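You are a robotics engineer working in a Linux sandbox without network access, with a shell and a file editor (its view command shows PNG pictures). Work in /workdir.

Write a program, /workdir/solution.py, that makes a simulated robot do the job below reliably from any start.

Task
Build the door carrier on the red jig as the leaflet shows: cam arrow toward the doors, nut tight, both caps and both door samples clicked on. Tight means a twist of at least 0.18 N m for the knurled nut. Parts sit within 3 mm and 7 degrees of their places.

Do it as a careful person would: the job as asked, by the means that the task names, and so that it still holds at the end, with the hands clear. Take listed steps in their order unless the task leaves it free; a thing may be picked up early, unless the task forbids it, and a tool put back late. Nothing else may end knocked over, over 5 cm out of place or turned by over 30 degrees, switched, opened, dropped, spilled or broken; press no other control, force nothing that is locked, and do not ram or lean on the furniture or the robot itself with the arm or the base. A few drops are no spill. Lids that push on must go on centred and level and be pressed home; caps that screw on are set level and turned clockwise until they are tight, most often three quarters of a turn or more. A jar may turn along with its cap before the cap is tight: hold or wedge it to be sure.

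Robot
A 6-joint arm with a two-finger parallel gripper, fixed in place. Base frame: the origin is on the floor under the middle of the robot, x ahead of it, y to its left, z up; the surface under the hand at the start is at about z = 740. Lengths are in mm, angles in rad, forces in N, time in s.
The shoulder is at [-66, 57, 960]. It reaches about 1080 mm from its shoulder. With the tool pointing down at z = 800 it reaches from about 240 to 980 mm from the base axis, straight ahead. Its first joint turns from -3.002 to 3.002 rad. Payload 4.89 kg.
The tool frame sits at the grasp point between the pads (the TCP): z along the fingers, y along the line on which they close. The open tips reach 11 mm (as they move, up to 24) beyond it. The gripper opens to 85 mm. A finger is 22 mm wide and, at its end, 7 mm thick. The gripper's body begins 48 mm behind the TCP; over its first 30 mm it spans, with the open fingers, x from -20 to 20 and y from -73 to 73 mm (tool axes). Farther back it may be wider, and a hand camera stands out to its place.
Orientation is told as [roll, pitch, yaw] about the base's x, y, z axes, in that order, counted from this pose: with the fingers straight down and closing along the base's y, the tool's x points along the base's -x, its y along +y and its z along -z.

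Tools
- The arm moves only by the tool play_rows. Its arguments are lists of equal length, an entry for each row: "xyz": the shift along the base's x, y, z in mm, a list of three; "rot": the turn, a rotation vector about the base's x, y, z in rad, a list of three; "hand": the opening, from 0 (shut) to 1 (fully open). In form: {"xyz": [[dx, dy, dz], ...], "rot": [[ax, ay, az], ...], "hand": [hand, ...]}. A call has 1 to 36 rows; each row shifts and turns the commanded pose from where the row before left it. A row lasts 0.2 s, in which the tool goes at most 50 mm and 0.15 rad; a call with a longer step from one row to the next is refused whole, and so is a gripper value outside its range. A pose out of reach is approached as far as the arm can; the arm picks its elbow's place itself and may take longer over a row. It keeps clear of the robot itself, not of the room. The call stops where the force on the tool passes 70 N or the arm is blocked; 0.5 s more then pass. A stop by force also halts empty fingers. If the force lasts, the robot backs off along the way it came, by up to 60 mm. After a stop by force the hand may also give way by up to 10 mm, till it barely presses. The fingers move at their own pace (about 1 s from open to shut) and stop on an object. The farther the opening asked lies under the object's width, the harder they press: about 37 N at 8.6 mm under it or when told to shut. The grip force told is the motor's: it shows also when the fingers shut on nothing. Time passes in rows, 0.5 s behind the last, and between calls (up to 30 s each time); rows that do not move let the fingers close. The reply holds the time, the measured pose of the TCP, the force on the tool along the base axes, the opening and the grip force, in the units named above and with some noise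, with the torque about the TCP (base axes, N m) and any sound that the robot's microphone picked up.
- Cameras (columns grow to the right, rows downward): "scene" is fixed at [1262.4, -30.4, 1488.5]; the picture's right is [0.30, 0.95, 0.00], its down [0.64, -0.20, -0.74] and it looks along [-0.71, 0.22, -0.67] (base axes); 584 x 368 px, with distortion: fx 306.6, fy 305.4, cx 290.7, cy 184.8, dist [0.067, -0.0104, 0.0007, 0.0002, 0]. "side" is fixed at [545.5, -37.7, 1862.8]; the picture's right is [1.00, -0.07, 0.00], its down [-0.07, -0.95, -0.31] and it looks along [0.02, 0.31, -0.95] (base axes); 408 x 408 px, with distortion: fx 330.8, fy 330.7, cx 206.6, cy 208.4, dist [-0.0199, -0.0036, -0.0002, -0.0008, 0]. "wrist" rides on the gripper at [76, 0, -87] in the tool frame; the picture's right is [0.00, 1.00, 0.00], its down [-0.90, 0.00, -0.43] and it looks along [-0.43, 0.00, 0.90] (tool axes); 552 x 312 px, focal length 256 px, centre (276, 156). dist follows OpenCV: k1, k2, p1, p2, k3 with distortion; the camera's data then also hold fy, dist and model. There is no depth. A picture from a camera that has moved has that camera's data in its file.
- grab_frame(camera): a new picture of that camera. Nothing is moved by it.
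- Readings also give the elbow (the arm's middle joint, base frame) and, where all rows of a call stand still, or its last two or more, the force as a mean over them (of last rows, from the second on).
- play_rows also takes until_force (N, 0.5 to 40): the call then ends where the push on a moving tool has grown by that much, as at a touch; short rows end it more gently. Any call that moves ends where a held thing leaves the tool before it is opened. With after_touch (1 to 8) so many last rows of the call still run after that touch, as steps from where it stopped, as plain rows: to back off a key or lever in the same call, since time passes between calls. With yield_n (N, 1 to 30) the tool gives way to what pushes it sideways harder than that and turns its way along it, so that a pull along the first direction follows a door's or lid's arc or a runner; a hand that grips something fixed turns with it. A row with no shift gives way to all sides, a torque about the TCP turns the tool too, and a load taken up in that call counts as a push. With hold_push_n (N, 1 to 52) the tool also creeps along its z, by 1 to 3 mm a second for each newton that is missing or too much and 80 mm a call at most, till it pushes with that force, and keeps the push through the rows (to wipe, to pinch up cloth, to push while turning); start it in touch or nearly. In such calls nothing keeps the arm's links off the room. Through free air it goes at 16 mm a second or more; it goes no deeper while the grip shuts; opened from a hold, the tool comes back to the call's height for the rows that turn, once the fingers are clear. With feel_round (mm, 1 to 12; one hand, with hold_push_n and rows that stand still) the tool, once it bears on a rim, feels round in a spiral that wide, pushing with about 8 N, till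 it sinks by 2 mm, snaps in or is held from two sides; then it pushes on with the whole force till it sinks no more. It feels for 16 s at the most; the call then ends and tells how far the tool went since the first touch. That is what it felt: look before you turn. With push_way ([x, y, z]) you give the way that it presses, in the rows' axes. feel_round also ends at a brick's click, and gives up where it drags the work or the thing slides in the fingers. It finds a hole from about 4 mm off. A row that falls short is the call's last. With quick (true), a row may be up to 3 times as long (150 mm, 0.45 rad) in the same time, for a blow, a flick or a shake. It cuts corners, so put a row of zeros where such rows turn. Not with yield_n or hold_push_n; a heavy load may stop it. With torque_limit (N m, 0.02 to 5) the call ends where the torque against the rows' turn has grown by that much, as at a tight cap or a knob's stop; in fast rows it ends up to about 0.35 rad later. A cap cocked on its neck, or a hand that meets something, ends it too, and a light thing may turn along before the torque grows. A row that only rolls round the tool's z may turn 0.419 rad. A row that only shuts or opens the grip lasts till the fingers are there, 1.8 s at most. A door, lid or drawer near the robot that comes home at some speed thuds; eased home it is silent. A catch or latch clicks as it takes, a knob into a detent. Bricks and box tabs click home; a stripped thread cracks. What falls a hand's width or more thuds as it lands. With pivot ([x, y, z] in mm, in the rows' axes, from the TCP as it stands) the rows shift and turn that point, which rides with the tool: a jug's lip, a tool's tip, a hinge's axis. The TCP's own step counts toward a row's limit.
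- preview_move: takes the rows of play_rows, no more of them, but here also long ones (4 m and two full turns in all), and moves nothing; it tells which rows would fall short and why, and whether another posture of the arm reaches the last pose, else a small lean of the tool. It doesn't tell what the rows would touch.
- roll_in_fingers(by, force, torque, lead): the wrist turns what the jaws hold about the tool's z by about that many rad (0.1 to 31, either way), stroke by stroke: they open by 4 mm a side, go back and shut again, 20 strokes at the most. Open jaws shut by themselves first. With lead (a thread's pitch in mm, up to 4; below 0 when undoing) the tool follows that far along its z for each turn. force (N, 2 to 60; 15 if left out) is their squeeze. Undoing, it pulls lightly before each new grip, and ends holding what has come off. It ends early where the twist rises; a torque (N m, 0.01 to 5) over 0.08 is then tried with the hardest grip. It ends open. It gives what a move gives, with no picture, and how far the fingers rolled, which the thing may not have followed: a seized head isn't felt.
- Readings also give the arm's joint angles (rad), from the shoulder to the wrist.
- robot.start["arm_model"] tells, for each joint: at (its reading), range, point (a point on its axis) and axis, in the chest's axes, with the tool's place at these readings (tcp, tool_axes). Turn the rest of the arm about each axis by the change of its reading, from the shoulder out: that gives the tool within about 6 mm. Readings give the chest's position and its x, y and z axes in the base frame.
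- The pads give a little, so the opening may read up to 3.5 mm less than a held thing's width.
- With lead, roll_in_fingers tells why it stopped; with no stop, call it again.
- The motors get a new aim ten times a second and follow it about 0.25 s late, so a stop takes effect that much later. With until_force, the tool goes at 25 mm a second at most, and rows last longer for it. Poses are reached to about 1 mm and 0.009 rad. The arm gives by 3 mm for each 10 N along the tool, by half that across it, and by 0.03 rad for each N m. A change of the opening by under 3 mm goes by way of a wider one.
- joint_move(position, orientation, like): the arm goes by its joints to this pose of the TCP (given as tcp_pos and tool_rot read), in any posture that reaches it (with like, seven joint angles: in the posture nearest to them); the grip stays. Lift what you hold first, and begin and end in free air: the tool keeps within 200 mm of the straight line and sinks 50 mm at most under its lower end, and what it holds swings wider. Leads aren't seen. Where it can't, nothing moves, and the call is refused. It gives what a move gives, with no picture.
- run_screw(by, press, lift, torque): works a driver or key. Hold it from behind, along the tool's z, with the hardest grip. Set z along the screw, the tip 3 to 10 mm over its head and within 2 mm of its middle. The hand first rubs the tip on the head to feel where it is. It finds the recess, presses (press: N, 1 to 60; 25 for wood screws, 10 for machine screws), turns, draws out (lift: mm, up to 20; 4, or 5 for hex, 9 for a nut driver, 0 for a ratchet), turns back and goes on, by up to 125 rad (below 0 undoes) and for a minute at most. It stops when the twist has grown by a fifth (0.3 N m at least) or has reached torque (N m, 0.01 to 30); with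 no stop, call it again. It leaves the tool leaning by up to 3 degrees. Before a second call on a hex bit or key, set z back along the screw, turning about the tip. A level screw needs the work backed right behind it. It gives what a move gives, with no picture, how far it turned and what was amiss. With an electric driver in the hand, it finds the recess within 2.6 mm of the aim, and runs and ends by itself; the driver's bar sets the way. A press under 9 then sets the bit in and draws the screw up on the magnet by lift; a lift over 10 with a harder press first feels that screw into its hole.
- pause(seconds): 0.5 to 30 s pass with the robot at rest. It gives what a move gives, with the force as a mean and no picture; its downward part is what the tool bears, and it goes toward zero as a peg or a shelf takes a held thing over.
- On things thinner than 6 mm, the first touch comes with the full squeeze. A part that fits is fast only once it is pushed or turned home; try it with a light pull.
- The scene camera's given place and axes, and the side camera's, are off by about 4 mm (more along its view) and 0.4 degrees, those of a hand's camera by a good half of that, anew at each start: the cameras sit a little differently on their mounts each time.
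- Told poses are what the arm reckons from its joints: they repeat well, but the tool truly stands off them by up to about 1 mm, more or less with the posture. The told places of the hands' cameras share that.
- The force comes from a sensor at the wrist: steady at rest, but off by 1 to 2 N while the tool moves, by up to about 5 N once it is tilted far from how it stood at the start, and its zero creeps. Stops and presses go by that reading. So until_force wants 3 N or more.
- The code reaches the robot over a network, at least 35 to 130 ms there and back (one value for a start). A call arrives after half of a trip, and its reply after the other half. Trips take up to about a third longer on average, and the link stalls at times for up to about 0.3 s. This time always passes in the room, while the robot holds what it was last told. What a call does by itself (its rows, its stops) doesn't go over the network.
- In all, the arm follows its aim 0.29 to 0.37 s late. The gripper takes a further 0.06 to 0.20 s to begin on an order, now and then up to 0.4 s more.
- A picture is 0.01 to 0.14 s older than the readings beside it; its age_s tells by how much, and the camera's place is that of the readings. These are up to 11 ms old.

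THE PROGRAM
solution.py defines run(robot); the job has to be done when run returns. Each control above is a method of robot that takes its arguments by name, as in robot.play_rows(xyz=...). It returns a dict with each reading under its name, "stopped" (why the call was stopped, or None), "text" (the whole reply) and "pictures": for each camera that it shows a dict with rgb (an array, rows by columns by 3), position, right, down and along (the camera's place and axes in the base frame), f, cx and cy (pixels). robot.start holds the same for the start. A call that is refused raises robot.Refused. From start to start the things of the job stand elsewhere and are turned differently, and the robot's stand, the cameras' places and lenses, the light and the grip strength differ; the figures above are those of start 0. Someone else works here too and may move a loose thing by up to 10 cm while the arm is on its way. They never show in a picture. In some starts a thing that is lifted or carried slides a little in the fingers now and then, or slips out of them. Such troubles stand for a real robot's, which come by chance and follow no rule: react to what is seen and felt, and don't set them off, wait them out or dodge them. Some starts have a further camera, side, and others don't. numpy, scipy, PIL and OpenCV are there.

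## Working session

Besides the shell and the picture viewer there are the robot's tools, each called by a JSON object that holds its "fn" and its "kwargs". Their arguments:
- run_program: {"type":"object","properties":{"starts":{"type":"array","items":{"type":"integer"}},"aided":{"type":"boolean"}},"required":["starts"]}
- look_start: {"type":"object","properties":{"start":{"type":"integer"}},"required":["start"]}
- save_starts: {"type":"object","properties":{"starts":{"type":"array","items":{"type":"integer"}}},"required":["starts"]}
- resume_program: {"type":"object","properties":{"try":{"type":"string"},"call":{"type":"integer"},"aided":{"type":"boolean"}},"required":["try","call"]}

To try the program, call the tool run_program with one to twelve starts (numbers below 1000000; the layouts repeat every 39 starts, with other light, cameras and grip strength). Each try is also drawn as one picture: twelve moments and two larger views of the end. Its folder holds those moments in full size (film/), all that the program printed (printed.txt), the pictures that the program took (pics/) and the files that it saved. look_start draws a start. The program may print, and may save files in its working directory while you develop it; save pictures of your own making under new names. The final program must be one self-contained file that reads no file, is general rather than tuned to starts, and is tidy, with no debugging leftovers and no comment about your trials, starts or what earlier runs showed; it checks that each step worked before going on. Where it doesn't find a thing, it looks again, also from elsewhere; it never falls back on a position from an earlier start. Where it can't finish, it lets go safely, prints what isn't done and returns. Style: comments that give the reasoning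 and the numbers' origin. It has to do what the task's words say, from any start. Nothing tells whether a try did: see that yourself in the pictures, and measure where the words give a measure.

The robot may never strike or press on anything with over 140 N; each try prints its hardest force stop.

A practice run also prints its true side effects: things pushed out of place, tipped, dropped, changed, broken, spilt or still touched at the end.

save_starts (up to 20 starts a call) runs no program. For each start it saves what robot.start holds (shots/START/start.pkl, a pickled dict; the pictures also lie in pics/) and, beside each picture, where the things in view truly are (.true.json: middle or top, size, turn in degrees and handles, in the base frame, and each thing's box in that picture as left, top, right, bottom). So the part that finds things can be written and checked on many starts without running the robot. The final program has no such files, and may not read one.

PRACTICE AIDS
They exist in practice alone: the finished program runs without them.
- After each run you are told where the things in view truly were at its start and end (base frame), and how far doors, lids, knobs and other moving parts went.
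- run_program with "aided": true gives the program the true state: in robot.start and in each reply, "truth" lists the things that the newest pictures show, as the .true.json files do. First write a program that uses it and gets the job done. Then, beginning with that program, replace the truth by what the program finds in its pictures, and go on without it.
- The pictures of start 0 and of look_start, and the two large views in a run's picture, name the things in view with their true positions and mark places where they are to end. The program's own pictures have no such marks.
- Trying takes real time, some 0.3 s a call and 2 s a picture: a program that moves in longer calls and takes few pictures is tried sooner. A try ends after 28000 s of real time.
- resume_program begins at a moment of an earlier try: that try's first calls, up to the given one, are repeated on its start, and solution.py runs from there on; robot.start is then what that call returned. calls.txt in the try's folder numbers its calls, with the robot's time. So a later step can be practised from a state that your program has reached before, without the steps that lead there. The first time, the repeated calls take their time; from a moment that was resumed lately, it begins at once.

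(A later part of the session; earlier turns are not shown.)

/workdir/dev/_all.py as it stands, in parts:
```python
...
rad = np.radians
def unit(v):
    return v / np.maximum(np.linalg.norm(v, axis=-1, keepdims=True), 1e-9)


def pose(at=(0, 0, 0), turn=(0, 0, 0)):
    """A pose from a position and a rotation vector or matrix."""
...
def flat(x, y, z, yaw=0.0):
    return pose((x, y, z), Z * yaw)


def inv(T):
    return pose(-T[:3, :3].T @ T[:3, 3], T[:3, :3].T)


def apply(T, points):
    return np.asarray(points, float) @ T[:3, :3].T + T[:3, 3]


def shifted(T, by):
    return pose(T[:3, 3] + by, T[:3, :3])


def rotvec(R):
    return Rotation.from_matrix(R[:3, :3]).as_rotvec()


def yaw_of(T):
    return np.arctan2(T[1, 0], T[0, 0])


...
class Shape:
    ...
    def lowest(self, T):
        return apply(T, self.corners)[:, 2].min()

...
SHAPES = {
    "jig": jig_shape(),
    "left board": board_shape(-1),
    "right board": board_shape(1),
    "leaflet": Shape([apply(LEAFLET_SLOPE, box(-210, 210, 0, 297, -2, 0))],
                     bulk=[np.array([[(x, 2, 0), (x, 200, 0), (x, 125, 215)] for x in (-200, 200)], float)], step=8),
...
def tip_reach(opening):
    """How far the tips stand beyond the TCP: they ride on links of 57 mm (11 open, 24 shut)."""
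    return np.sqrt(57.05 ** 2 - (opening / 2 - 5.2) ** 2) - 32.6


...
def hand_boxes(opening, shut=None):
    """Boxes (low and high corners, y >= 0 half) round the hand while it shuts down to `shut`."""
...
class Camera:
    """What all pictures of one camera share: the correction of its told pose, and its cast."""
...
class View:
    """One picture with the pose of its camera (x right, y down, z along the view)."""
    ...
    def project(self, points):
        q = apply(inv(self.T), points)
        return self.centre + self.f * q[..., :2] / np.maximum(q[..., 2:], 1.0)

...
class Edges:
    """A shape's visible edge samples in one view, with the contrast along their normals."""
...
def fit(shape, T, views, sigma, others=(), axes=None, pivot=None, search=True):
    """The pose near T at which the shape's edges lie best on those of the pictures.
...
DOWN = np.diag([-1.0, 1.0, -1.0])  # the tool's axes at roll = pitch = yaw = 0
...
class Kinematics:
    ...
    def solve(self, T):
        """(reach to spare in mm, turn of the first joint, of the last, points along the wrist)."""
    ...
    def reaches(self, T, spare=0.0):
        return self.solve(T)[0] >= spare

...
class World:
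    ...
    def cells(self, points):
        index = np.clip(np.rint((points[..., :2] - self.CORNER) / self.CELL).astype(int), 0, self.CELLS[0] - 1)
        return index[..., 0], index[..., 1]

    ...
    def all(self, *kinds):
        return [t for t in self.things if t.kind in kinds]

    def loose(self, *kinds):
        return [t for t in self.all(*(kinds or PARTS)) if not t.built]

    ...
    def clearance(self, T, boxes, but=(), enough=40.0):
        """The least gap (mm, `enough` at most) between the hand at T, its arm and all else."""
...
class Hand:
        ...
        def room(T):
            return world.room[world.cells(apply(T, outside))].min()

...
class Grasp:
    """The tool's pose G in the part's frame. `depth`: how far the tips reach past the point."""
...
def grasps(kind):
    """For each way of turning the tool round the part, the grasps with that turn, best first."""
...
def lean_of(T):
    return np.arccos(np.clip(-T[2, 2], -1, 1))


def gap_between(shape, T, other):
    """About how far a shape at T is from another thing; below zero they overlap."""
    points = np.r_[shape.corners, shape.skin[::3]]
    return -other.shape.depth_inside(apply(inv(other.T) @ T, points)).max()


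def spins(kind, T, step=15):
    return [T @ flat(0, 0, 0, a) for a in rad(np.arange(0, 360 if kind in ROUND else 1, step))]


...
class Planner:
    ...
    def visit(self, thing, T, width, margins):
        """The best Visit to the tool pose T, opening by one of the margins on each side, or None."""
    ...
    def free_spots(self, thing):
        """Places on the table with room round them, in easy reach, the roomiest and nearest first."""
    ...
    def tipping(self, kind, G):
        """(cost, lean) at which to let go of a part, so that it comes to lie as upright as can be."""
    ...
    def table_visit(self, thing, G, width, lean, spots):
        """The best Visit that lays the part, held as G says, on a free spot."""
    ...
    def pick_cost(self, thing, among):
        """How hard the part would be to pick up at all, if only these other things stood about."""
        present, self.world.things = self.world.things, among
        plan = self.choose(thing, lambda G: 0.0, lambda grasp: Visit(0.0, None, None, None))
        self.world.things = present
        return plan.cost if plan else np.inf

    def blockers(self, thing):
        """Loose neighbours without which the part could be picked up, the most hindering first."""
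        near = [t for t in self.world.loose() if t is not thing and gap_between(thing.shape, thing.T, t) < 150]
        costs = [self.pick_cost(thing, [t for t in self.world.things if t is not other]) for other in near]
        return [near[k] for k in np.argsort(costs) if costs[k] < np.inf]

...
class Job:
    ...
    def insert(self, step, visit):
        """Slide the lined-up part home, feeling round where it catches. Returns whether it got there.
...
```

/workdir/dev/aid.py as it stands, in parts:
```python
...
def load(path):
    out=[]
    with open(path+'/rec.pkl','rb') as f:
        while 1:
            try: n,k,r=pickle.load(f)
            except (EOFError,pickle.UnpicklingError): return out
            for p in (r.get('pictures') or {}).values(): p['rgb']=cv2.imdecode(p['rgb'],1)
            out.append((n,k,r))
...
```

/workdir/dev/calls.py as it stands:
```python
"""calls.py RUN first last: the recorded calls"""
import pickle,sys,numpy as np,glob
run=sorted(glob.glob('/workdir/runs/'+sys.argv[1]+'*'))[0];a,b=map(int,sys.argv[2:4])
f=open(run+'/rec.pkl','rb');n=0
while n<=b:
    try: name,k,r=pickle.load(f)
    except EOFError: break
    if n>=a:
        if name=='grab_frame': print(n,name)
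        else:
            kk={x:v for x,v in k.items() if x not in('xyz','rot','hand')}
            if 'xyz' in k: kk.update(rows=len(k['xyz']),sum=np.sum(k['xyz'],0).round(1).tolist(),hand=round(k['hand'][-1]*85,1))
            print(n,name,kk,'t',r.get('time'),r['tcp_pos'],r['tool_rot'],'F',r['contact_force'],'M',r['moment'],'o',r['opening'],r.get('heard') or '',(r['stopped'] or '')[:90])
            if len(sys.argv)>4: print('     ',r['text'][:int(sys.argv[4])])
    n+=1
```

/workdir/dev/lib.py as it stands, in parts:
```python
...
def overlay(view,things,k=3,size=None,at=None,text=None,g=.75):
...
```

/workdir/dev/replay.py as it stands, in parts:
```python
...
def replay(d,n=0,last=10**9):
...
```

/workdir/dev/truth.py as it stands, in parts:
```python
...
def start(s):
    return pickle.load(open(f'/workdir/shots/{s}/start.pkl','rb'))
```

```bash
cd /workdir; export OMP_NUM_THREADS=1 OPENBLAS_NUM_THREADS=1; cat > dev/dumpgrips.py <<'E'
"""dumpgrips.py RUN: replay a whole run and save the state at each check_grip"""
import sys,lib,hooks,replay,pickle,os,io,contextlib,numpy as np
run=sys.argv[1];out=[]
f=lib.Job.check_grip
def cg(j,view):
    t=j.hand.held;tr=[x for x in hooks.S.robot.truth if hooks.KIND.get(x['name'])==t.kind]
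    tr=min(tr,key=lambda x:np.linalg.norm(x['centre']-t.middle)) if tr else None
    out.append(dict(run=run,n=hooks.S.robot.n,kind=t.kind,T=t.T.copy(),H=j.hand.T.copy(),G=j.grasp.G,width=j.grasp.width,rgb=view.rgb,told=view.told,mount=view.camera.mount,cast=view.camera.cast,f=view.f,opening=j.hand.opening,
      others=[(o.kind,o.T.copy()) for o in j.world.things if o is not t],truth=tr))
    return f(j,view)
lib.Job.check_grip=cg
with contextlib.redirect_stdout(io.StringIO()): replay.replay(run)
os.makedirs('/workdir/v/grips',exist_ok=True);pickle.dump(out,open('/workdir/v/grips/%s.pkl'%run,'wb'));print(run,len(out))
E
mkdir -p /tmp/old && cp -r src /tmp/old/ 
(for s in 0 11 13 19 27 3 34 45 5 7; do python dev/dumpgrips.py 019_start$s; done > /tmp/dump.txt 2>&1 &) 
sleep 1; cat > dev/dbg.py <<'E'
import sys,lib,replay,io,contextlib,hooks
from lib import *
def state(run,ck,last):
    with contextlib.redirect_stdout(io.StringIO()): return replay.replay(run,ck,last)
E
cat > /tmp/d7.py <<'E'
import sys;sys.path.insert(0,'/workdir/dev')
from dbg import *
j=state('019_start7',189,189)
W=j.world;P=j.planner;K=W.kinematics
t=W.loose('nut')[0];print(t.T,K.foot,W.top[W.cells(t.middle)],W.room[W.cells(t.middle)])
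for o in W.things: print(o.kind,o.middle,round(gap_between(t.shape,t.T,o)))
for group in grasps('nut'):
    for T in spins('nut',t.T):
        A=T@group[0].G
        if lean_of(A)<rad(64) and K.reaches(A,-8):
            res=[]
            for g in group:
                A=T@g.G
                if apply(T,g.tips)[:,2].min()>741 and g.clear:
                    res.append((round(K.solve(A)[0]),round(K.solve(shifted(A,-45*A[:3,2]+25*Z))[0]),round(W.clearance(A,hand_boxes(46,33),[t]),1)))
            print(round(np.degrees(lean_of(A))),A[:3,2],A[:3,0],res[:3])
E
python /tmp/d7.py | head -70
```

```text
[[   1.      0.      0.   1060.81]
 [  -0.      1.      0.    133.35]
 [   0.      0.      1.    740.  ]
 [   0.      0.      0.      1.  ]] [ 60.1   0.1 959.9] 157.98447 182.98447
jig [727.8  458.8  809.28] 256
leaflet [982.42 596.22 873.1 ] 189
right board [920.51 190.54 762.  ] 4
door [1026.51  213.55  801.9 ] 38
right holder [891.39  65.31 765.5 ] 115
left board [446.84 686.52 762.  ] 692
arm [632.23 494.43 847.28] 329
door [479.13 790.43 801.9 ] 818
left holder [319.74 668.31 765.5 ] 860
nut [1060.81  133.35  747.35] 0
damper [823.28 498.16 848.96] 378
damper [766.87 553.76 849.04] 457
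bush [821.8   23.09 743.85] 234
bush [507.19 713.66 755.85] 771
cap [967.82  94.96 758.9 ] 42
cap [401.97 638.35 758.9 ] 613
arm [763.69 362.96 847.21] 244
cam [758.61 489.84 858.86] 423
30 [ 0.43 -0.25 -0.87] [ 0.75 -0.43  0.5 ] [(-2, 15, np.float64(-22.1)), (1, 18, np.float64(-20.6)), (-1, 15, np.float64(-21.9))]
30 [ 0.48 -0.13 -0.87] [ 0.84 -0.22  0.5 ] [(14, 29, np.float64(-22.9)), (18, 29, np.float64(-23.7)), (15, 29, np.float64(-23.6))]
30 [ 0.48  0.13 -0.87] [0.84 0.22 0.5 ] [(24, 29, np.float64(-17.5)), (27, 29, np.float64(-18.1)), (25, 29, np.float64(-17.1))]
30 [ 0.43  0.25 -0.87] [0.75 0.43 0.5 ] [(17, 37, np.float64(-16.5)), (21, 41, np.float64(-17.9)), (18, 38, np.float64(-17.8))]
30 [ 0.35  0.35 -0.87] [0.61 0.61 0.5 ] [(3, 18, np.float64(-10.9)), (6, 21, np.float64(-7.9)), (3, 19, np.float64(-10.6))]
30 [ 0.43 -0.25 -0.87] [-0.75  0.43 -0.5 ] [(-2, 15, np.float64(-22.1)), (1, 18, np.float64(-20.6)), (-1, 15, np.float64(-21.9))]
30 [ 0.48 -0.13 -0.87] [-0.84  0.22 -0.5 ] [(14, 35, np.float64(-22.9)), (18, 38, np.float64(-23.7)), (15, 36, np.float64(-23.6))]
30 [ 0.5  -0.   -0.87] [-0.87  0.   -0.5 ] [(23, 46, np.float64(-18.7)), (27, 50, np.float64(-18.6)), (24, 47, np.float64(-18.0))]
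30 [ 0.48  0.13 -0.87] [-0.84 -0.22 -0.5 ] [(24, 47, np.float64(-17.5)), (28, 51, np.float64(-18.1)), (25, 48, np.float64(-17.1))]
30 [ 0.43  0.25 -0.87] [-0.75 -0.43 -0.5 ] [(17, 37, np.float64(-16.5)), (21, 41, np.float64(-17.9)), (18, 38, np.float64(-17.8))]
30 [ 0.35  0.35 -0.87] [-0.61 -0.61 -0.5 ] [(3, 18, np.float64(-10.9)), (6, 21, np.float64(-7.9)), (3, 19, np.float64(-10.6))]
45 [ 0.61 -0.35 -0.71] [ 0.61 -0.35  0.71] [(21, 49, np.float64(-21.3)), (19, 47, np.float64(-23.1)), (22, 49, np.float64(-19.8))]
45 [ 0.68 -0.18 -0.71] [ 0.68 -0.18  0.71] [(17, 20, np.float64(-23.7)), (17, 20, np.float64(-25.3)), (17, 20, np.float64(-23.7))]
45 [ 0.68  0.18 -0.71] [0.68 0.18 0.71] [(17, 20, np.float64(-18.5)), (17, 20, np.float64(-18.7)), (17, 20, np.float64(-18.5))]
45 [ 0.61  0.35 -0.71] [0.61 0.35 0.71] [(50, 83, np.float64(-10.0)), (47, 81, np.float64(-10.7)), (51, 84, np.float64(-9.4))]
45 [ 0.5   0.5  -0.71] [0.5  0.5  0.71] [(31, 58, np.float64(-7.2)), (29, 56, np.float64(-7.2)), (32, 59, np.float64(-6.6))]
45 [ 0.35  0.61 -0.71] [0.35 0.61 0.71] [(3, 21, np.float64(-4.6)), (2, 20, np.float64(-4.2)), (4, 22, np.float64(-4.8))]
45 [ 0.61 -0.35 -0.71] [-0.61  0.35 -0.71] [(21, 49, np.float64(-21.3)), (19, 47, np.float64(-23.1)), (22, 49, np.float64(-19.8))]
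45 [ 0.68 -0.18 -0.71] [-0.68  0.18 -0.71] [(44, 77, np.float64(-23.7)), (41, 74, np.float64(-25.3)), (45, 78, np.float64(-23.7))]
45 [ 0.71 -0.   -0.71] [-0.71  0.   -0.71] [(57, 93, np.float64(-19.9)), (54, 90, np.float64(-19.3)), (58, 94, np.float64(-19.8))]
45 [ 0.68  0.18 -0.71] [-0.68 -0.18 -0.71] [(59, 95, np.float64(-18.5)), (56, 93, np.float64(-18.7)), (60, 97, np.float64(-18.5))]
45 [ 0.61  0.35 -0.71] [-0.61 -0.35 -0.71] [(50, 83, np.float64(-11.0)), (47, 81, np.float64(-10.7)), (51, 84, np.float64(-11.0))]
45 [ 0.5   0.5  -0.71] [-0.5  -0.5  -0.71] [(31, 58, np.float64(-7.2)), (29, 56, np.float64(-7.2)), (32, 59, np.float64(-6.6))]
45 [ 0.35  0.61 -0.71] [-0.35 -0.61 -0.71] [(3, 21, np.float64(-4.6)), (2, 20, np.float64(-4.2)), (4, 22, np.float64(-4.8))]
60 [ 0.75 -0.43 -0.5 ] [ 0.43 -0.25  0.87] [(21, 57, np.float64(-28.1)), (20, 55, np.float64(-26.7)), (22, 58, np.float64(-29.6))]
60 [ 0.84 -0.22 -0.5 ] [ 0.48 -0.13  0.87] [(0, 3, np.float64(-25.5)), (0, 3, np.float64(-24.6)), (0, 3, np.float64(-24.8))]
60 [ 0.84  0.22 -0.5 ] [0.48 0.13 0.87] [(0, 3, np.float64(-15.4)), (0, 3, np.float64(-14.5)), (1, 3, np.float64(-14.5))]
60 [ 0.75  0.43 -0.5 ] [0.43 0.25 0.87] [(57, 67, np.float64(-11.4)), (56, 67, np.float64(-11.9)), (59, 67, np.float64(-9.9))]
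60 [ 0.61  0.61 -0.5 ] [0.35 0.35 0.87] [(37, 49, np.float64(-5.5)), (35, 50, np.float64(-4.3)), (38, 49, np.float64(-4.7))]
60 [ 0.43  0.75 -0.5 ] [0.25 0.43 0.87] [(10, 19, np.float64(-5.2)), (9, 19, np.float64(-4.8)), (10, 19, np.float64(-4.5))]
60 [ 0.75 -0.43 -0.5 ] [-0.43  0.25 -0.87] [(21, 57, np.float64(-34.9)), (20, 55, np.float64(-33.9)), (22, 58, np.float64(-34.2))]
60 [ 0.84 -0.22 -0.5 ] [-0.48  0.13 -0.87] [(49, 92, np.float64(-34.9)), (48, 91, np.float64(-33.9)), (51, 93, np.float64(-34.2))]
60 [ 0.87 -0.   -0.5 ] [-0.5   0.   -0.87] [(66, 113, np.float64(-34.9)), (64, 111, np.float64(-33.9)), (67, 115, np.float64(-34.2))]
60 [ 0.84  0.22 -0.5 ] [-0.48 -0.13 -0.87] [(68, 116, np.float64(-34.9)), (67, 114, np.float64(-33.9)), (70, 118, np.float64(-34.2))]
60 [ 0.75  0.43 -0.5 ] [-0.43 -0.25 -0.87] [(57, 101, np.float64(-34.9)), (56, 99, np.float64(-33.9)), (59, 102, np.float64(-34.2))]
60 [ 0.61  0.61 -0.5 ] [-0.35 -0.35 -0.87] [(37, 49, np.float64(-34.9)), (35, 50, np.float64(-33.9)), (38, 49, np.float64(-34.2))]
60 [ 0.43  0.75 -0.5 ] [-0.25 -0.43 -0.87] [(10, 19, np.float64(-34.9)), (9, 19, np.float64(-33.9)), (10, 19, np.float64(-34.2))]
60 [ 0.87 -0.   -0.5 ] [-0.5   0.   -0.87] [(66, 113, np.float64(-34.9)), (64, 111, np.float64(-33.9)), (67, 115, np.float64(-34.2))]
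60 [ 0.84  0.22 -0.5 ] [-0.48 -0.13 -0.87] [(68, 116, np.float64(-34.9)), (67, 114, np.float64(-33.9)), (70, 118, np.float64(-34.2))]
60 [ 0.75  0.43 -0.5 ] [-0.43 -0.25 -0.87] [(57, 101, np.float64(-34.9)), (56, 99, np.float64(-33.9)), (59, 102, np.float64(-34.2))]
60 [ 0.61  0.61 -0.5 ] [-0.35 -0.35 -0.87] [(37, 49, np.float64(-34.9)), (35, 50, np.float64(-33.9)), (38, 49, np.float64(-34.2))]
60 [ 0.43  0.75 -0.5 ] [-0.25 -0.43 -0.87] [(10, 19, np.float64(-34.9)), (9, 19, np.float64(-33.9)), (10, 19, np.float64(-34.2))]
60 [ 0.75 -0.43 -0.5 ] [-0.43  0.25 -0.87] [(21, 57, np.float64(-34.9)), (20, 55, np.float64(-33.9)), (22, 58, np.float64(-34.2))]
60 [ 0.84 -0.22 -0.5 ] [-0.48  0.13 -0.87] [(49, 92, np.float64(-34.9)), (48, 91, np.float64(-33.9)), (51, 93, np.float64(-34.2))]
60 [ 0.84  0.22 -0.5 ] [0.48 0.13 0.87] [(0, 3, np.float64(-15.4)), (0, 3, np.float64(-14.5)), (1, 3, np.float64(-14.5))]
60 [ 0.75  0.43 -0.5 ] [0.43 0.25 0.87] [(57, 67, np.float64(-11.4)), (56, 67, np.float64(-11.9)), (59, 67, np.float64(-9.9))]
60 [ 0.61  0.61 -0.5 ] [0.35 0.35 0.87] [(37, 49, np.float64(-5.5)), (35, 50, np.float64(-4.3)), (38, 49, np.float64(-4.7))]
60 [ 0.43  0.75 -0.5 ] [0.25 0.43 0.87] [(10, 19, np.float64(-5.2)), (9, 19, np.float64(-4.8)), (10, 19, np.float64(-4.5))]Exception ignored on flushing sys.stdout:
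BrokenPipeError: [Errno 32] Broken pipe
```

```bash
cd /workdir; export OMP_NUM_THREADS=1 OPENBLAS_NUM_THREADS=1; cat > /tmp/d7.py <<'E'
import sys;sys.path.insert(0,'/workdir/dev')
from dbg import *
j=state('019_start7',189,189)
W=j.world;P=j.planner;K=W.kinematics
t=W.loose('nut')[0];b=W.all('right board')[0];print(apply(inv(b.T),t.middle),np.degrees(yaw_of(b.T)))
for group in grasps('nut'):
    for T in spins('nut',t.T):
        A=T@group[0].G
        if lean_of(A)<rad(50) and K.reaches(A,-8) and A[1,2]>.2 and A[0,0]<0:
            res=[]
            for g in group:
                A=T@g.G
                if apply(T,g.tips)[:,2].min()>741 and g.clear:
                    gaps={o.kind:round(W.clearance(A,hand_boxes(40,33),[x for x in W.things if x is not o]),1) for o in W.things if o is not t and np.linalg.norm(o.middle-t.middle)<200}
                    res.append((round(K.solve(A)[0]),{k:float(v) for k,v in gaps.items()}))
            print(round(np.degrees(lean_of(A))),A[:3,2],len(res),max(res,key=lambda r:r[1]['right board']) if res else '')
print(P.blockers(t))
E
python /tmp/d7.py | head -70; cat /tmp/dump.txt
```

```text
[135.72  67.34   7.35] -48.567181533494754
30 [ 0.43  0.25 -0.87] 18 (21, {'right board': -3.3, 'door': -17.9, 'right holder': 0.3, 'cap': 1.5})
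30 [ 0.35  0.35 -0.87] 18 (6, {'right board': -3.5, 'door': -7.9, 'right holder': 1.5, 'cap': 1.5})
45 [ 0.61  0.35 -0.71] 14 (49, {'right board': -5.4, 'door': -11.6, 'right holder': -10.2, 'cap': 3.9})
45 [ 0.5   0.5  -0.71] 14 (30, {'right board': -3.4, 'door': -4.2, 'right holder': 1.7, 'cap': 1.7})
45 [ 0.35  0.61 -0.71] 14 (4, {'right board': -3.5, 'door': 1.4, 'right holder': 1.4, 'cap': 1.4})
45 [ 0.61  0.35 -0.71] 14 (49, {'right board': -5.4, 'door': -11.6, 'right holder': -10.2, 'cap': 3.9})
45 [ 0.5   0.5  -0.71] 14 (30, {'right board': -3.4, 'door': -4.2, 'right holder': 1.7, 'cap': 1.7})
45 [ 0.35  0.61 -0.71] 14 (4, {'right board': -3.5, 'door': 1.4, 'right holder': 1.4, 'cap': 1.4})
30 [ 0.43  0.25 -0.87] 18 (21, {'right board': -3.3, 'door': -17.9, 'right holder': 0.3, 'cap': 1.5})
30 [ 0.35  0.35 -0.87] 18 (6, {'right board': -3.5, 'door': -7.9, 'right holder': 1.5, 'cap': 1.5})
[]
```

```bash
cd /workdir; export OMP_NUM_THREADS=1 OPENBLAS_NUM_THREADS=1; cat > /tmp/d37.py <<'E'
import sys;sys.path.insert(0,'/workdir/dev')
from dbg import *
j=state('019_start37',80,98)
W=j.world;P=j.planner;K=W.kinematics
t=W.loose('arm')[0];print(t.T,t.shape.lowest(t.T))
for o in W.things: print(o.kind,o.middle,round(gap_between(t.shape,t.T,o)))
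print(P.pick_cost(t,W.things),P.free_spots(t))
for group in grasps('arm'):
    A=t.T@group[0].G
    if lean_of(A)<rad(35):
        res=[]
        for g in group:
            A=t.T@g.G
            if apply(t.T,g.tips)[:,2].min()>741 and g.clear:
                gaps={o.kind:round(W.clearance(A,hand_boxes(43,36),[x for x in W.things if x is not o]),1) for o in W.things if o is not t and np.linalg.norm(o.middle-t.middle)<250}
                res.append((g.G[:3,3],{k:float(v) for k,v in gaps.items() if v<8}))
        print(round(np.degrees(lean_of(A))),group[0].width,P.tipping('arm',group[0].G),len(res),max(res,key=lambda r:min([9,*r[1].values()])) if res else '')
v=hooks.S.robot._r.L[98][2]['pictures']['wrist'];v=View(v,j.hand.camera,85)
cv2.imwrite('/workdir/v/see.png',overlay(v,[(t.shape,t.T)],1.5))
E
python /tmp/d37.py | head -70
```

```text
[[ -0.6    0.79  -0.16 428.03]
 [ -0.8   -0.56   0.21 640.58]
 [  0.07   0.25   0.96 757.21]
 [  0.     0.     0.     1.  ]] 739.3572252086426
jig [551.66 494.44 809.25] 1
leaflet [827.9  630.53 873.1 ] 129
left board [279.2  674.81 762.  ] -1
door [308.4  779.38 801.9 ] 123
left holder [152.18 652.85 765.5 ] 162
right board [732.24 223.2  762.  ] 343
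arm [587.07 399.18 847.27] 125
door [836.82 252.65 801.9 ] 469
right holder [711.21  96.42 765.5 ] 510
cam [187.85 577.91 758.  ] 101
nut [835.81 110.36 747.35] 602
damper [208.82 789.19 748.9 ] 204
damper [423.49 369.85 748.9 ] 80
bush [109.06 724.67 743.85] 277
bush [611.54 280.9  752.74] 326
cap [516.75 166.25 746.9 ] 269
cap [323.31 532.   749.85] -2
arm [372.39 568.91 770.72] 0
inf [array([545., 830.]), array([540., 920.]), array([450., 925.]), array([ 480., 1010.]), array([390., 995.])]
15 36.0 (np.float64(0.034270156740210604), np.float64(-0.1308996938995747)) 64 (array([68. ,  0. , 21.7]), {'jig': -1.5, 'left board': -1.7})
15 36.0 (np.float64(0.034270156740210604), np.float64(0.1308996938995747)) 64 (array([68. ,  0. , 21.7]), {'jig': -1.5, 'left board': -1.7})
18 36.0 (np.float64(0.034270156740210604), np.float64(0.1308996938995747)) 51 (array([99.3 ,  0.  , 10.74]), {'jig': -1.4, 'left board': -2.5, 'door': 3.5, 'left holder': 3.5, 'cam': 3.5, 'damper': 3.5, 'cap': 3.5})
18 36.0 (np.float64(0.034270156740210604), np.float64(-0.1308996938995747)) 51 (array([99.3 ,  0.  , 10.74]), {'jig': -1.4, 'left board': -2.5, 'door': 3.5, 'left holder': 3.5, 'cam': 3.5, 'damper': 3.5, 'cap': 3.5})
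29 36.0 (np.float64(0.30842583454824835), np.float64(0.39269908169872414)) 19 (array([92.82,  0.  , 12.38]), {'jig': -1.4, 'left board': -1.6, 'door': 3.8, 'left holder': 3.8, 'cam': 3.8, 'damper': 3.8, 'cap': 3.8})
29 36.0 (np.float64(0.30842583454824835), np.float64(-0.39269908169872414)) 19 (array([92.82,  0.  , 12.38]), {'jig': -1.4, 'left board': -1.6, 'door': 3.8, 'left holder': 3.8, 'cam': 3.8, 'damper': 3.8, 'cap': 3.8})
24 36.0 (np.float64(0.30842583454824835), np.float64(-0.39269908169872414)) 45 (array([66.29,  0.  , 23.05]), {'jig': 3.0, 'left board': -3.1})
24 36.0 (np.float64(0.30842583454824835), np.float64(0.39269908169872414)) 45 (array([66.29,  0.  , 23.05]), {'jig': 3.0, 'left board': -3.1})
```

View /workdir/v/see.png

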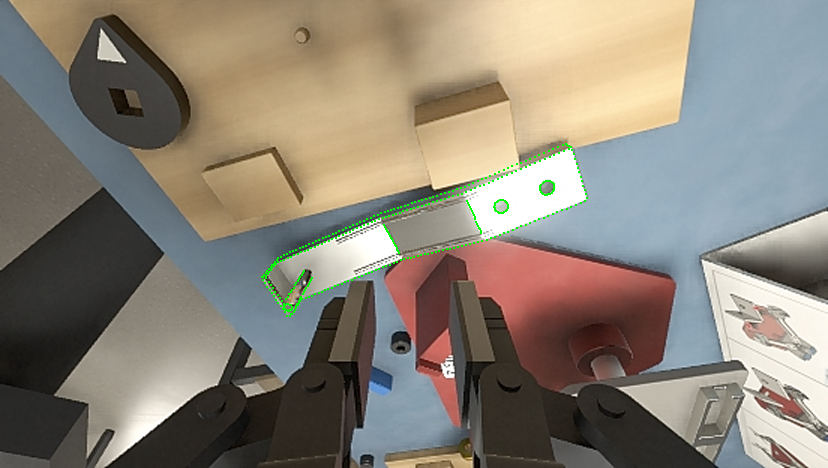

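```bash
cd /workdir; export OMP_NUM_THREADS=1 OPENBLAS_NUM_THREADS=1; cat > /tmp/d7.py <<'E'
import sys;sys.path.insert(0,'/workdir/dev')
from dbg import *
j=state('019_start7',189,189)
W=j.world;P=j.planner;K=W.kinematics
t=W.loose('nut')[0]
for lean in (22.5,30,37.5,45,52.5):
  for h in range(-60,-10,5):
    best=None
    for flip in (0,1):
      R=(flat(0,0,0,rad(h))@pose(turn=-Y*rad(lean))@pose(turn=DOWN)@flat(0,0,0,np.pi*flip))[:3,:3]
      for p in (7.5,10):
        for depth in (2,3.5,5,8):
            for off in (0,4,-4,8,-8):
                g=Grasp('nut',R,33.,p*Z,depth,off);A=t.T@g.G
                if apply(t.T,g.tips)[:,2].min()>741 and K.reaches(A,2):
                    gaps={o.kind:round(float(W.clearance(A,hand_boxes(40,33),[x for x in W.things if x is not o],9)),1) for o in W.things if o is not t and np.linalg.norm(o.middle-t.middle)<200}
                    if not best or gaps['right board']>best[0]['right board']: best=gaps,flip,p,depth,off,K.solve(A)[0]
    if best: print(lean,h,best)
E
python /tmp/d7.py | head -70; cat /tmp/dump.txt
```

```text
30 -25 ({'right board': 3.1, 'door': -19.4, 'right holder': 6.8, 'cap': 6.8}, 0, 10, 2, -8, np.float64(2.8222875870598045))
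30 -20 ({'right board': 0.6, 'door': -19.8, 'right holder': 6.8, 'cap': 6.8}, 0, 10, 2, -8, np.float64(8.049195509626202))
30 -15 ({'right board': 0.9, 'door': -19.9, 'right holder': 6.8, 'cap': 6.8}, 0, 10, 2, -8, np.float64(12.541279157948338))
37.5 -35 ({'right board': 6.3, 'door': -22.9, 'right holder': 6.6, 'cap': 6.6}, 0, 10, 2, -8, np.float64(3.8495001316479147))
37.5 -30 ({'right board': 4.6, 'door': -20.0, 'right holder': 6.6, 'cap': 6.6}, 0, 10, 2, -8, np.float64(11.741317558781816))
37.5 -25 ({'right board': 2.3, 'door': -20.3, 'right holder': 6.6, 'cap': 6.6}, 0, 10, 2, -8, np.float64(18.893894359308547))
37.5 -20 ({'right board': 0.0, 'door': -21.8, 'right holder': 6.6, 'cap': 6.6}, 0, 10, 2, -8, np.float64(25.251253500107623))
37.5 -15 ({'right board': 0.3, 'door': -23.7, 'right holder': 6.6, 'cap': 6.6}, 0, 10, 2, -8, np.float64(30.755235982511067))
45 -40 ({'right board': 6.5, 'door': -22.0, 'right holder': 6.5, 'cap': 6.5}, 1, 10, 2, 8, np.float64(2.794167544169113))
45 -35 ({'right board': 5.2, 'door': -22.9, 'right holder': 6.5, 'cap': 6.5}, 1, 10, 2, 8, np.float64(12.473456690387366))
45 -30 ({'right board': 3.4, 'door': -19.3, 'right holder': 6.5, 'cap': 6.5}, 1, 10, 2, 8, np.float64(21.471819004848953))
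45 -25 ({'right board': 1.4, 'door': -20.3, 'right holder': 6.5, 'cap': 6.5}, 1, 10, 2, 8, np.float64(29.71299793167873))
45 -20 ({'right board': -0.4, 'door': -21.8, 'right holder': 4.0, 'cap': 4.0}, 1, 7.5, 2, 8, np.float64(36.828308732468486))
45 -15 ({'right board': -0.4, 'door': -23.0, 'right holder': 6.5, 'cap': 6.5}, 1, 10, 2, 8, np.float64(17.056057427162983))
52.5 -40 ({'right board': 1.6, 'door': -19.8, 'right holder': 6.4, 'cap': 6.4}, 1, 10, 2, 8, np.float64(4.809313882131278))
52.5 -35 ({'right board': 1.7, 'door': -19.9, 'right holder': 6.4, 'cap': 6.4}, 1, 10, 2, 8, np.float64(15.362877143426772))
52.5 -30 ({'right board': 1.5, 'door': -19.6, 'right holder': 6.4, 'cap': 6.4}, 1, 10, 2, 8, np.float64(25.333411500768193))
52.5 -25 ({'right board': 0.4, 'door': -19.8, 'right holder': 6.4, 'cap': 6.4}, 1, 10, 2, 8, np.float64(34.58831826220637))
52.5 -20 ({'right board': -0.4, 'door': -19.7, 'right holder': 6.4, 'cap': 6.4}, 1, 10, 2, 8, np.float64(31.05547829836519))
52.5 -15 ({'right board': -1.2, 'door': -19.6, 'right holder': 6.4, 'cap': 6.4}, 1, 10, 2, 8, np.float64(9.54912311222329))
019_start0 14
```

```bash
cd /workdir; export OMP_NUM_THREADS=1 OPENBLAS_NUM_THREADS=1; grep -n -E "=====|>>|PICK" runs/019_start27/log.txt | sed -n 8,22p | cut -c1-150; cat > /tmp/d27.py <<'E'
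import sys;sys.path.insert(0,'/workdir/dev')
from dbg import *
j=state('019_start27',107,131)
W=j.world;P=j.planner;K=W.kinematics
t=W.loose('damper')[0];print(t.T)
spots=P.free_spots(t)
for group in grasps('damper'):
    A=t.T@group[0].G
    if lean_of(A)<rad(64) and group[0].width==50:
        ok=[g for g in group if apply(t.T,g.tips)[:,2].min()>741 and g.clear]
        c,l=P.tipping('damper',group[0].G)
        print(round(np.degrees(lean_of(A))),group[0].G[:3,2],c,l and np.degrees(l),len(ok),[bool(P.table_visit(t,g.G,50,l,spots)) for g in ok[:3]] if c else '',[round(g.cost,1) for g in ok[:3]])
E
python /tmp/d27.py | head -70
```

```text
70:90 213/43 ===== right damper
71:90 213/43 PICK damper cost 0.90 lean [0.0 0.1] w 14.00 [0.0 0.0 33.9] open 27.00 to seat
83:107 244/44 >> right damper: on
84:107 244/44 ===== left damper
85:107 244/45 PICK damper cost 5.42 lean [0.0 0.0] w 18.00 [4.0 19.3 9.0] open 25.00 to [188.1 751.9 766.2]
93:125 283/53 PICK damper cost 4.69 lean [0.0 0.0] w 18.00 [0.0 19.3 9.0] open 31.00 to [185.1 750.4 766.2]
101:142 320/60 PICK damper cost 4.69 lean [0.0 0.0] w 18.00 [0.0 19.3 9.0] open 31.00 to [180.1 745.4 766.2]
109:158 356/66 PICK damper cost 4.69 lean [0.0 0.0] w 18.00 [0.0 19.3 9.0] open 31.00 to [175.1 740.4 766.2]
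116:177 394/72 PICK damper cost 4.69 lean [0.0 0.0] w 18.00 [0.0 19.3 9.0] open 31.00 to [170.1 735.4 766.2]
123:194 430/75 >> left damper: no grip takes the damper to its seat
128:197 436/79 PICK damper cost 4.69 lean [0.0 0.0] w 18.00 [0.0 19.3 9.0] open 31.00 to [165.1 730.4 766.2]
135:216 473/87 PICK damper cost 4.70 lean [0.0 0.0] w 18.00 [0.0 19.3 9.0] open 31.00 to [160.1 725.4 766.2]
142:233 510/95 PICK damper cost 4.69 lean [0.0 0.0] w 18.00 [0.0 19.3 9.0] open 31.00 to [160.1 725.4 766.2]
149:252 550/101 PICK damper cost 4.69 lean [0.0 0.0] w 18.00 [0.0 19.3 9.0] open 31.00 to [160.1 725.4 766.2]
156:271 588/109 PICK damper cost 4.69 lean [0.0 0.0] w 18.00 [0.0 19.3 9.0] open 31.00 to [160.1 725.4 766.2]
[[ -0.52   0.    -0.85 196.2 ]
 [ -0.85  -0.     0.52 749.26]
 [  0.     1.     0.   746.91]
 [  0.     0.     0.     1.  ]]
60 [ 0.   -0.5   0.87] 5.347802703569899 -37.5 6 [True, True, True] [1.5, 1.6, 1.8]
60 [ 0.   -0.5   0.87] 5.347802703569899 37.5 6 [True, True, True] [1.5, 1.6, 1.8]
45 [ 0.   -0.71  0.71] 4.799491347953825 -22.5 10 [True, True, True] [1.5, 1.6, 1.8]
45 [ 0.   -0.71  0.71] 4.799491347953825 22.5 10 [True, True, True] [1.5, 1.6, 1.8]
30 [ 0.   -0.87  0.5 ] 4.421233140170178 -22.5 9 [True, True, True] [1.6, 1.8, 2.0]
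30 [ 0.   -0.87  0.5 ] 4.421233140170178 22.5 9 [True, True, True] [1.6, 1.8, 2.0]
15 [ 0.   -0.97  0.26] 4.147077462362139 -7.499999999999999 12 [True, True, True] [1.6, 1.8, 2.0]
15 [ 0.   -0.97  0.26] 4.147077462362139 7.499999999999999 12 [True, True, True] [1.6, 1.8, 2.0]
0 [ 0. -1.  0.] 4.11238898038469 0.0 14 [True, True, True] [1.6, 1.8, 2.0]
0 [ 0. -1.  0.] 4.11238898038469 0.0 14 [True, True, True] [1.6, 1.8, 2.0]
15 [ 0.   -0.97 -0.26] 2.078046072275646 -52.50000000000001 12 [False, False, False] [1.4, 1.6, 1.6]
15 [ 0.   -0.97 -0.26] 2.078046072275646 52.50000000000001 12 [True, True, True] [1.4, 1.6, 1.6]
30 [ 0.   -0.87 -0.5 ] 1.2555790388515315 -37.5 14 [True, True, True] [1.2, 1.4, 1.4]
30 [ 0.   -0.87 -0.5 ] 1.2555790388515315 37.5 14 [True, True, True] [1.2, 1.4, 1.4]
45 [ 0.   -0.71 -0.71] 0.7041071931227383 -29.999999999999996 12 [True, True, True] [1.2, 1.4, 1.6]
45 [ 0.   -0.71 -0.71] 0.7041071931227383 29.999999999999996 12 [True, True, True] [1.2, 1.4, 1.6]
60 [ 0.   -0.5  -0.87] 0.29287367641068235 -14.999999999999998 12 [True, True, True] [1.2, 1.4, 1.6]
60 [ 0.   -0.5  -0.87] 0.29287367641068235 14.999999999999998 12 [True, True, True] [1.2, 1.4, 1.6]
```

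```bash
cd /workdir; export OMP_NUM_THREADS=1 OPENBLAS_NUM_THREADS=1; cat > /tmp/d27.py <<'E'
import sys;sys.path.insert(0,'/workdir/dev')
from dbg import *
j=state('019_start27',107,125)
W=j.world;P=j.planner;K=W.kinematics
t=W.loose('damper')[0];print(t.T,W.top[W.cells(t.middle)])
for o in W.things: print(o.kind,o.middle,round(gap_between(t.shape,t.T,o)))
spots=P.free_spots(t);print(spots)
for group in grasps('damper'):
    A=t.T@group[0].G
    if lean_of(A)<rad(64) and group[0].width==50 and group[0].G[2,2]<-.1:
        ok=[g for g in group if apply(t.T,g.tips)[:,2].min()>741 and g.clear]
        c,l=P.tipping('damper',group[0].G)
        print(round(np.degrees(lean_of(A))),A[:3,2],c,np.degrees(l),len(ok),[getattr(P.table_visit(t,g.G,50,l,spots),'cost',None) for g in ok[:3]],[getattr(P.visit(t,t.T@g.G,50,(6.5,3.5)),'cost',None) for g in ok[:3]],[round(W.clearance(t.T@g.G,hand_boxes(63,50),[t]),1) for g in ok[:3]],K.solve(A)[0])
E
python /tmp/d27.py | head -70
```

```text
[[ -0.49   0.    -0.87 197.13]
 [ -0.87  -0.     0.49 749.48]
 [  0.     1.     0.   746.9 ]
 [  0.     0.     0.     1.  ]] 83.999985
jig [622.08 424.75 809.07] 277
leaflet [830.67 637.03 873.1 ] 323
left board [320.57 603.22 762.  ] 68
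arm [527.72 461.12 847.07] 241
door [350.78 708.26 801.9 ] 92
left holder [194.06 582.6  765.5 ] 86
right board [803.15 151.99 762.  ] 728
arm [657.24 329.63 847.04] 433
door [907.78 180.44 801.9 ] 855
right holder [781.36  25.19 765.5 ] 896
cam [581.22 789.51 746.  ] 340
nut [804.63 150.67 759.35] 830
damper [186.18 748.2  746.9 ] 0
damper [718.1  463.48 848.87] 529
bush [239.68 539.17 755.85] 177
bush [931.72 105.93 750.7 ] 798
cap [944.29  63.77 746.9 ] 773
cap [464.2  558.39 749.85] 300
[array([185., 750.]), array([120., 685.]), array([555., 590.]), array([370., 425.]), array([250., 815.])]
15 [ 0.23 -0.13 -0.97] 2.078046072275646 -52.50000000000001 12 [None, None, None] [None, None, None] [np.float32(-23.0), np.float32(-16.0), np.float32(-23.0)] 129.88761255721704
15 [ 0.23 -0.13 -0.97] 2.078046072275646 52.50000000000001 12 [np.float64(0.28604909871526435), np.float64(0.2842570716628547), np.float64(0.1884884694512231)] [None, None, None] [np.float32(-28.0), np.float32(-31.0), np.float32(-24.0)] 129.88761255721704
30 [ 0.44 -0.25 -0.87] 1.2555790388515315 -37.5 14 [np.float64(0.01826329742814986), np.float64(0.01836102970290515), np.float64(0.018278230780030283)] [None, None, None] [np.float32(-86.0), np.float32(-83.0), np.float32(-86.0)] 101.53225004320188
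30 [ 0.44 -0.25 -0.87] 1.2555790388515315 37.5 14 [np.float64(0.04845319049529244), np.float64(0.04827128341075159), np.float64(0.04842519586590313)] [None, None, None] [np.float32(-86.0), np.float32(-83.0), np.float32(-86.0)] 101.53225004320188
45 [ 0.62 -0.35 -0.71] 0.7041071931227383 -29.999999999999996 12 [np.float64(0.01910233459241062), np.float64(0.019125412823471875), np.float64(0.019137743211877355)] [None, None, None] [np.float32(-132.0), np.float32(-132.0), np.float32(-132.0)] 70.69693446718304
45 [ 0.62 -0.35 -0.71] 0.7041071931227383 29.999999999999996 12 [np.float64(0.05368459002248687), np.float64(0.05363711198512078), np.float64(0.053611819778949715)] [None, None, None] [np.float32(-132.0), np.float32(-132.0), np.float32(-132.0)] 70.69693446718304
60 [ 0.75 -0.43 -0.5 ] 0.29287367641068235 -14.999999999999998 12 [np.float64(0.019326196814933392), np.float64(0.019337194940302463), np.float64(0.01934306556207634)] [None, None, None] [np.float32(-170.0), np.float32(-174.0), np.float32(-174.0)] 34.35450228036904
60 [ 0.75 -0.43 -0.5 ] 0.29287367641068235 14.999999999999998 12 [np.float64(0.015997952971044355), np.float64(0.01599038865433842), np.float64(0.01598635721176127)] [None, None, None] [np.float32(-170.0), np.float32(-174.0), np.float32(-174.0)] 34.35450228036904
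```

```bash
cd /workdir; export OMP_NUM_THREADS=1 OPENBLAS_NUM_THREADS=1; cat /tmp/dump.txt; python - <<'E'
import pickle,numpy as np
st=pickle.load(open('shots/8/start.pkl','rb'))
print(np.array(st['arm_model']['point'])+st['chest position'],st['elbow'],st['tcp_pos'])
E
grep -n -E "!|>>" runs/019_start47/log.txt | cut -c1-150 | sed -n 1,30p; python dev/calls.py 019_start47 0 400 | grep -i "force" | grep -v until | cut -c1-260 | head -5
```

```text
019_start0 14
019_start11 18
019_start13 14
[[ 6.0000e+01 -1.0000e-01  9.5990e+02]
 [ 4.7100e+01  1.3730e+02  9.5990e+02]
 [ 4.7100e+01  1.3730e+02  9.5990e+02]
 [ 1.2750e+02  1.3300e+01  1.3794e+03]
 [ 4.9980e+02  4.8400e+01  1.2620e+03]
 [ 4.8790e+02  1.7480e+02  1.2620e+03]
 [ 5.8750e+02  1.8420e+02  1.1620e+03]] [127.1, 13.0, 1379.2] [587.6, 184.4, 1020.0]
47:65 160/46    ! play_rows None stopped in row 20: the force on the tool passed its limit at 70 N (the readings are from after the stop); the 
48:65 165/46 >> search for the parts: the hand was stopped on its way: stopped in row 20: the force on the tool passed its limit at 70 N (the readings
50:67 166/46    ! play_rows None stopped in row 4: the force on the tool passed its limit at 70 N (the readings are from after the stop); the c
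51:67 168/46 >> search for the parts: the hand was stopped on its way: stopped in row 4: the force on the tool passed its limit at 70 N (the readings 
53:68 168/46    ! play_rows None stopped in row 4: the force on the tool passed its limit at 70 N (the readings are from after the stop); the c
54:68 169/46 >> search for the parts: the hand was stopped on its way: stopped in row 4: the force on the tool passed its limit at 70 N (the readings 
56:69 169/46    ! play_rows None stopped in row 3: the force on the tool passed its limit at 70 N (the readings are from after the stop); the c
57:69 170/46 >> search for the parts: the hand was stopped on its way: stopped in row 3: the force on the tool passed its limit at 70 N (the readings 
59:71 171/46    ! play_rows None stopped in row 4: the force on the tool passed its limit at 70 N (the readings are from after the stop); the c
60:71 173/46 >> search for the parts: the hand was stopped on its way: stopped in row 4: the force on the tool passed its limit at 70 N (the readings 
62:73 173/46    ! play_rows None stopped in row 5: the force on the tool passed its limit at 70 N (the readings are from after the stop); the c
63:73 175/46 >> search for the parts: the hand was stopped on its way: stopped in row 5: the force on the tool passed its limit at 70 N (the readings 
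65:75 176/46    ! play_rows None stopped in row 5: the force on the tool passed its limit at 70 N (the readings are from after the stop); the c
66:75 177/46 >> search for the parts: the hand was stopped on its way: stopped in row 5: the force on the tool passed its limit at 70 N (the readings 
68:77 178/46    ! play_rows None stopped in row 8: the force on the tool passed its limit at 70 N (the readings are from after the stop); the c
69:77 180/46 >> search for the parts: the hand was stopped on its way: stopped in row 8: the force on the tool passed its limit at 70 N (the readings 
70:77 180/46 >> Giving up: the search for the parts did not work out in 8 attempts. Not done: right arm, left arm, right damper, left damper, cam, nut
65 play_rows {'rows': 33, 'sum': [12.5, 46.2, -6.0], 'hand': 85.0} t 164.8 [101.4, 819.3, 808.0] [0.475, -0.143, 1.341] F [0.8, -3.0, -0.1] M [0.08, 0.05, 0.07] o 85.6  stopped in row 20: the force on the tool passed its limit at 70 N (the readings are from a
67 play_rows {'rows': 15, 'sum': [-17.8, 11.4, -123.4], 'hand': 85.0} t 167.8 [103.7, 822.3, 944.1] [0.328, -0.234, 1.502] F [1.4, -2.7, -0.5] M [0.09, 0.01, 0.05] o 85.2  stopped in row 4: the force on the tool passed its limit at 70 N (the readings are from 
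68 play_rows {'rows': 14, 'sum': [-18.2, 8.9, -127.5], 'hand': 85.0} t 169.2 [98.5, 826.9, 940.0] [0.124, -0.265, 1.817] F [1.9, -3.1, -0.4] M [0.05, 0.02, 0.12] o 85.2  stopped in row 4: the force on the tool passed its limit at 70 N (the readings are from af
69 play_rows {'rows': 11, 'sum': [-14.1, 4.0, -123.4], 'hand': 85.0} t 170.2 [99.2, 827.0, 939.2] [0.073, -0.26, 1.843] F [2.1, -5.3, -1.2] M [0.32, 0.04, 0.31] o 85.2  stopped in row 3: the force on the tool passed its limit at 70 N (the readings are from af
71 play_rows {'rows': 11, 'sum': [-14.6, 3.9, -123.4], 'hand': 85.0} t 172.6 [95.6, 827.5, 933.0] [0.059, -0.26, 1.901] F [1.6, -3.2, -0.1] M [-0.01, 0.02, 0.12] o 85.2  stopped in row 4: the force on the tool passed its limit at 70 N (the readings are from af
```

```bash
cd /workdir; export OMP_NUM_THREADS=1 OPENBLAS_NUM_THREADS=1; while pgrep -f dumpgrips >/dev/null; do sleep 10; done; cat /tmp/dump.txt
```

```text
Still running in the background as job /tmp/bash_jobs.1000/28803dc58e75 (pid 6365).
```

```bash
kill -- -$(cat /tmp/bash_jobs.1000/28803dc58e75/pid); cat /tmp/dump.txt; ps aux | grep -c "[d]ev/dumpgrips"
```

```text
019_start0 14
019_start11 18
019_start13 14
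019_start19 14
019_start27 3
019_start3 14
019_start34 14
019_start45 11
019_start5 14
1
```

```bash
cd /workdir; export OMP_NUM_THREADS=1 OPENBLAS_NUM_THREADS=1; cat > dev/gripeval.py <<'E'
import lib,pickle,glob
from lib import *
cases=[c for f in sorted(glob.glob('/workdir/v/grips/*.pkl')) for c in pickle.load(open(f,'rb'))]
def view_of(c):
    cam=Camera();cam.mount=c['mount'];cam.cast=c['cast'];T=c['told']
    return View(dict(rgb=c['rgb'],f=c['f'],cx=276.,cy=156.,position=T[:3,3],right=T[:3,0],down=T[:3,1],along=T[:3,2]),cam,c['opening'])
for c in cases:
    if c['truth'] is None: continue
    sh=SHAPES[c['kind']];v=view_of(c);others=[(SHAPES[k],T) for k,T in c['others']];H=c['H']
    pivot=apply(c['G'],(0,0,tip_reach(c['width'])-4));cl=H[:3,1];down=unit(-Z+cl*cl[2]);axes=np.array([np.cross(cl,down),cl,down]).T
    still=fit(sh,c['T'],[v],[.3,.3,.3,.003,.003,.003],others,axes=axes,pivot=pivot);e=Edges(v,sh,still.T,(),1)
    err=lambda T:c['truth']['centre']-apply(T,sh.middle)
    out=[]
    for s in (1,3):
        f=fit(sh,c['T'],[v],[.3*s,.15,2*s,.004,.06*s,.004],others,axes=axes,pivot=pivot)
        m=v.project(apply(f.T,sh.points[e.index]))-e.pixels;px=np.percentile(np.abs((m*e.normal).sum(1)),95)
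        out.append((f.score,px,(apply(f.T,sh.centre)-apply(c['T'],sh.centre))[2],np.degrees(np.linalg.norm(rotvec(f.T@inv(c['T'])))),err(f.T)))
    b=max(out,key=lambda o:o[0])
    if b[0]>1.1*still.score and b[1]>1.8 or np.linalg.norm(err(c['T']))>2.3: print(c['run'][4:],c['n'],c['kind'],'%.2f'%still.score,err(c['T']).round(1),'| %.2f px %.1f dz %.1f rot %.1f'%b[:4],b[4].round(1),'tilt',c['truth']['tilt'])
E
python dev/gripeval.py
```

```text
start0 98 damper 0.51 [ 0.1 -0.1  0.2] | 0.60 px 3.0 dz 1.8 rot 1.4 [-0.1  0.  -1.7] tilt 0
start0 116 damper 0.50 [-1.2  1.6 -0.7] | 0.58 px 2.8 dz -1.7 rot 2.1 [-1.3  1.7  1.2] tilt 2
start0 223 left holder 0.29 [ 0.2 -1.1 -0.1] | 0.33 px 3.1 dz -1.7 rot 0.9 [ 0.1 -0.   1.6] tilt 90
start11 107 damper 0.42 [-0.3  0.4  0.4] | 0.62 px 5.0 dz 2.2 rot 3.1 [-0.1  0.3 -1.4] tilt 0
start11 130 damper 0.44 [ 0.6 -0.3  0.3] | 0.53 px 3.8 dz 1.3 rot 2.8 [ 0.8 -0.6 -1.3] tilt 0
start11 201 bush 0.55 [-0.5 -0.4 -0.5] | 0.68 px 2.4 dz -0.9 rot 6.6 [-0.4 -0.2  0.3] tilt 5
start11 262 right holder 0.43 [-0.4 -0.5 -0. ] | 0.47 px 1.9 dz -0.7 rot 1.1 [-0.6 -0.5  0.7] tilt 90
start11 297 cap 0.59 [-0.2 -0.6  0.6] | 0.66 px 1.9 dz 0.1 rot 3.3 [-0.2 -0.6  0.5] tilt 0
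start11 359 door 0.55 [-3.2 -1.1 -3.4] | 0.84 px 7.5 dz -3.9 rot 4.5 [-0.6 -1.3  0.4] tilt 91
start13 248 left holder 0.45 [ 1.  -0.2  0.2] | 0.50 px 1.9 dz -1.1 rot 0.8 [ 1.1 -0.2  1.2] tilt 91
start19 109 damper 0.49 [-2.6 -2.5 -3.1] | 0.55 px 0.6 dz -0.2 rot 0.6 [-2.3 -2.1 -2.9] tilt 2
start19 117 damper 0.49 [-2.6 -2.6 -3.9] | 0.54 px 0.7 dz -0.2 rot 0.7 [-2.3 -2.1 -3.7] tilt 2
start19 369 cap 0.54 [ 1.4  1.1 -0.2] | 0.64 px 2.6 dz 0.7 rot 3.7 [ 1.4  1.  -0.9] tilt 0
start27 64 arm 0.69 [ 0.  -2.1  0.4] | 0.83 px 2.6 dz 0.1 rot 1.9 [ 0.2 -1.3  0.1] tilt 1
start27 83 arm 0.10 [-1.7 -0.  -7.8] | 0.82 px 10.9 dz -7.3 rot 2.5 [-1.2 -0.1 -0.6] tilt 2
start3 76 arm 0.26 [ 0.4 -1.3 -5.5] | 0.82 px 8.0 dz -5.4 rot 2.7 [ 0.5 -0.1 -0.3] tilt 1
start3 163 nut 0.58 [ 1.4  1.1 -1.7] | 0.61 px 0.4 dz -0.7 rot 0.3 [ 1.1  0.8 -1. ] tilt 3
start3 186 bush 0.47 [ 0.3  0.6 -2.3] | 0.73 px 1.8 dz -2.0 rot 0.9 [ 0.3  0.6 -0.3] tilt 0
start3 356 door 0.42 [ 2.9 -0.3 -3.1] | 0.35 px 5.3 dz 5.0 rot 3.5 [ 5.  -0.3 -8.2] tilt 90
start34 165 damper 0.57 [ 0.1  0.1 -0. ] | 0.62 px 2.6 dz 1.8 rot 1.6 [ 0.1  0.  -1.7] tilt 0
start5 114 damper 0.58 [-0.1 -1.   1. ] | 0.66 px 2.3 dz 1.6 rot 2.5 [ 0.2 -0.6 -0.8] tilt 0
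```

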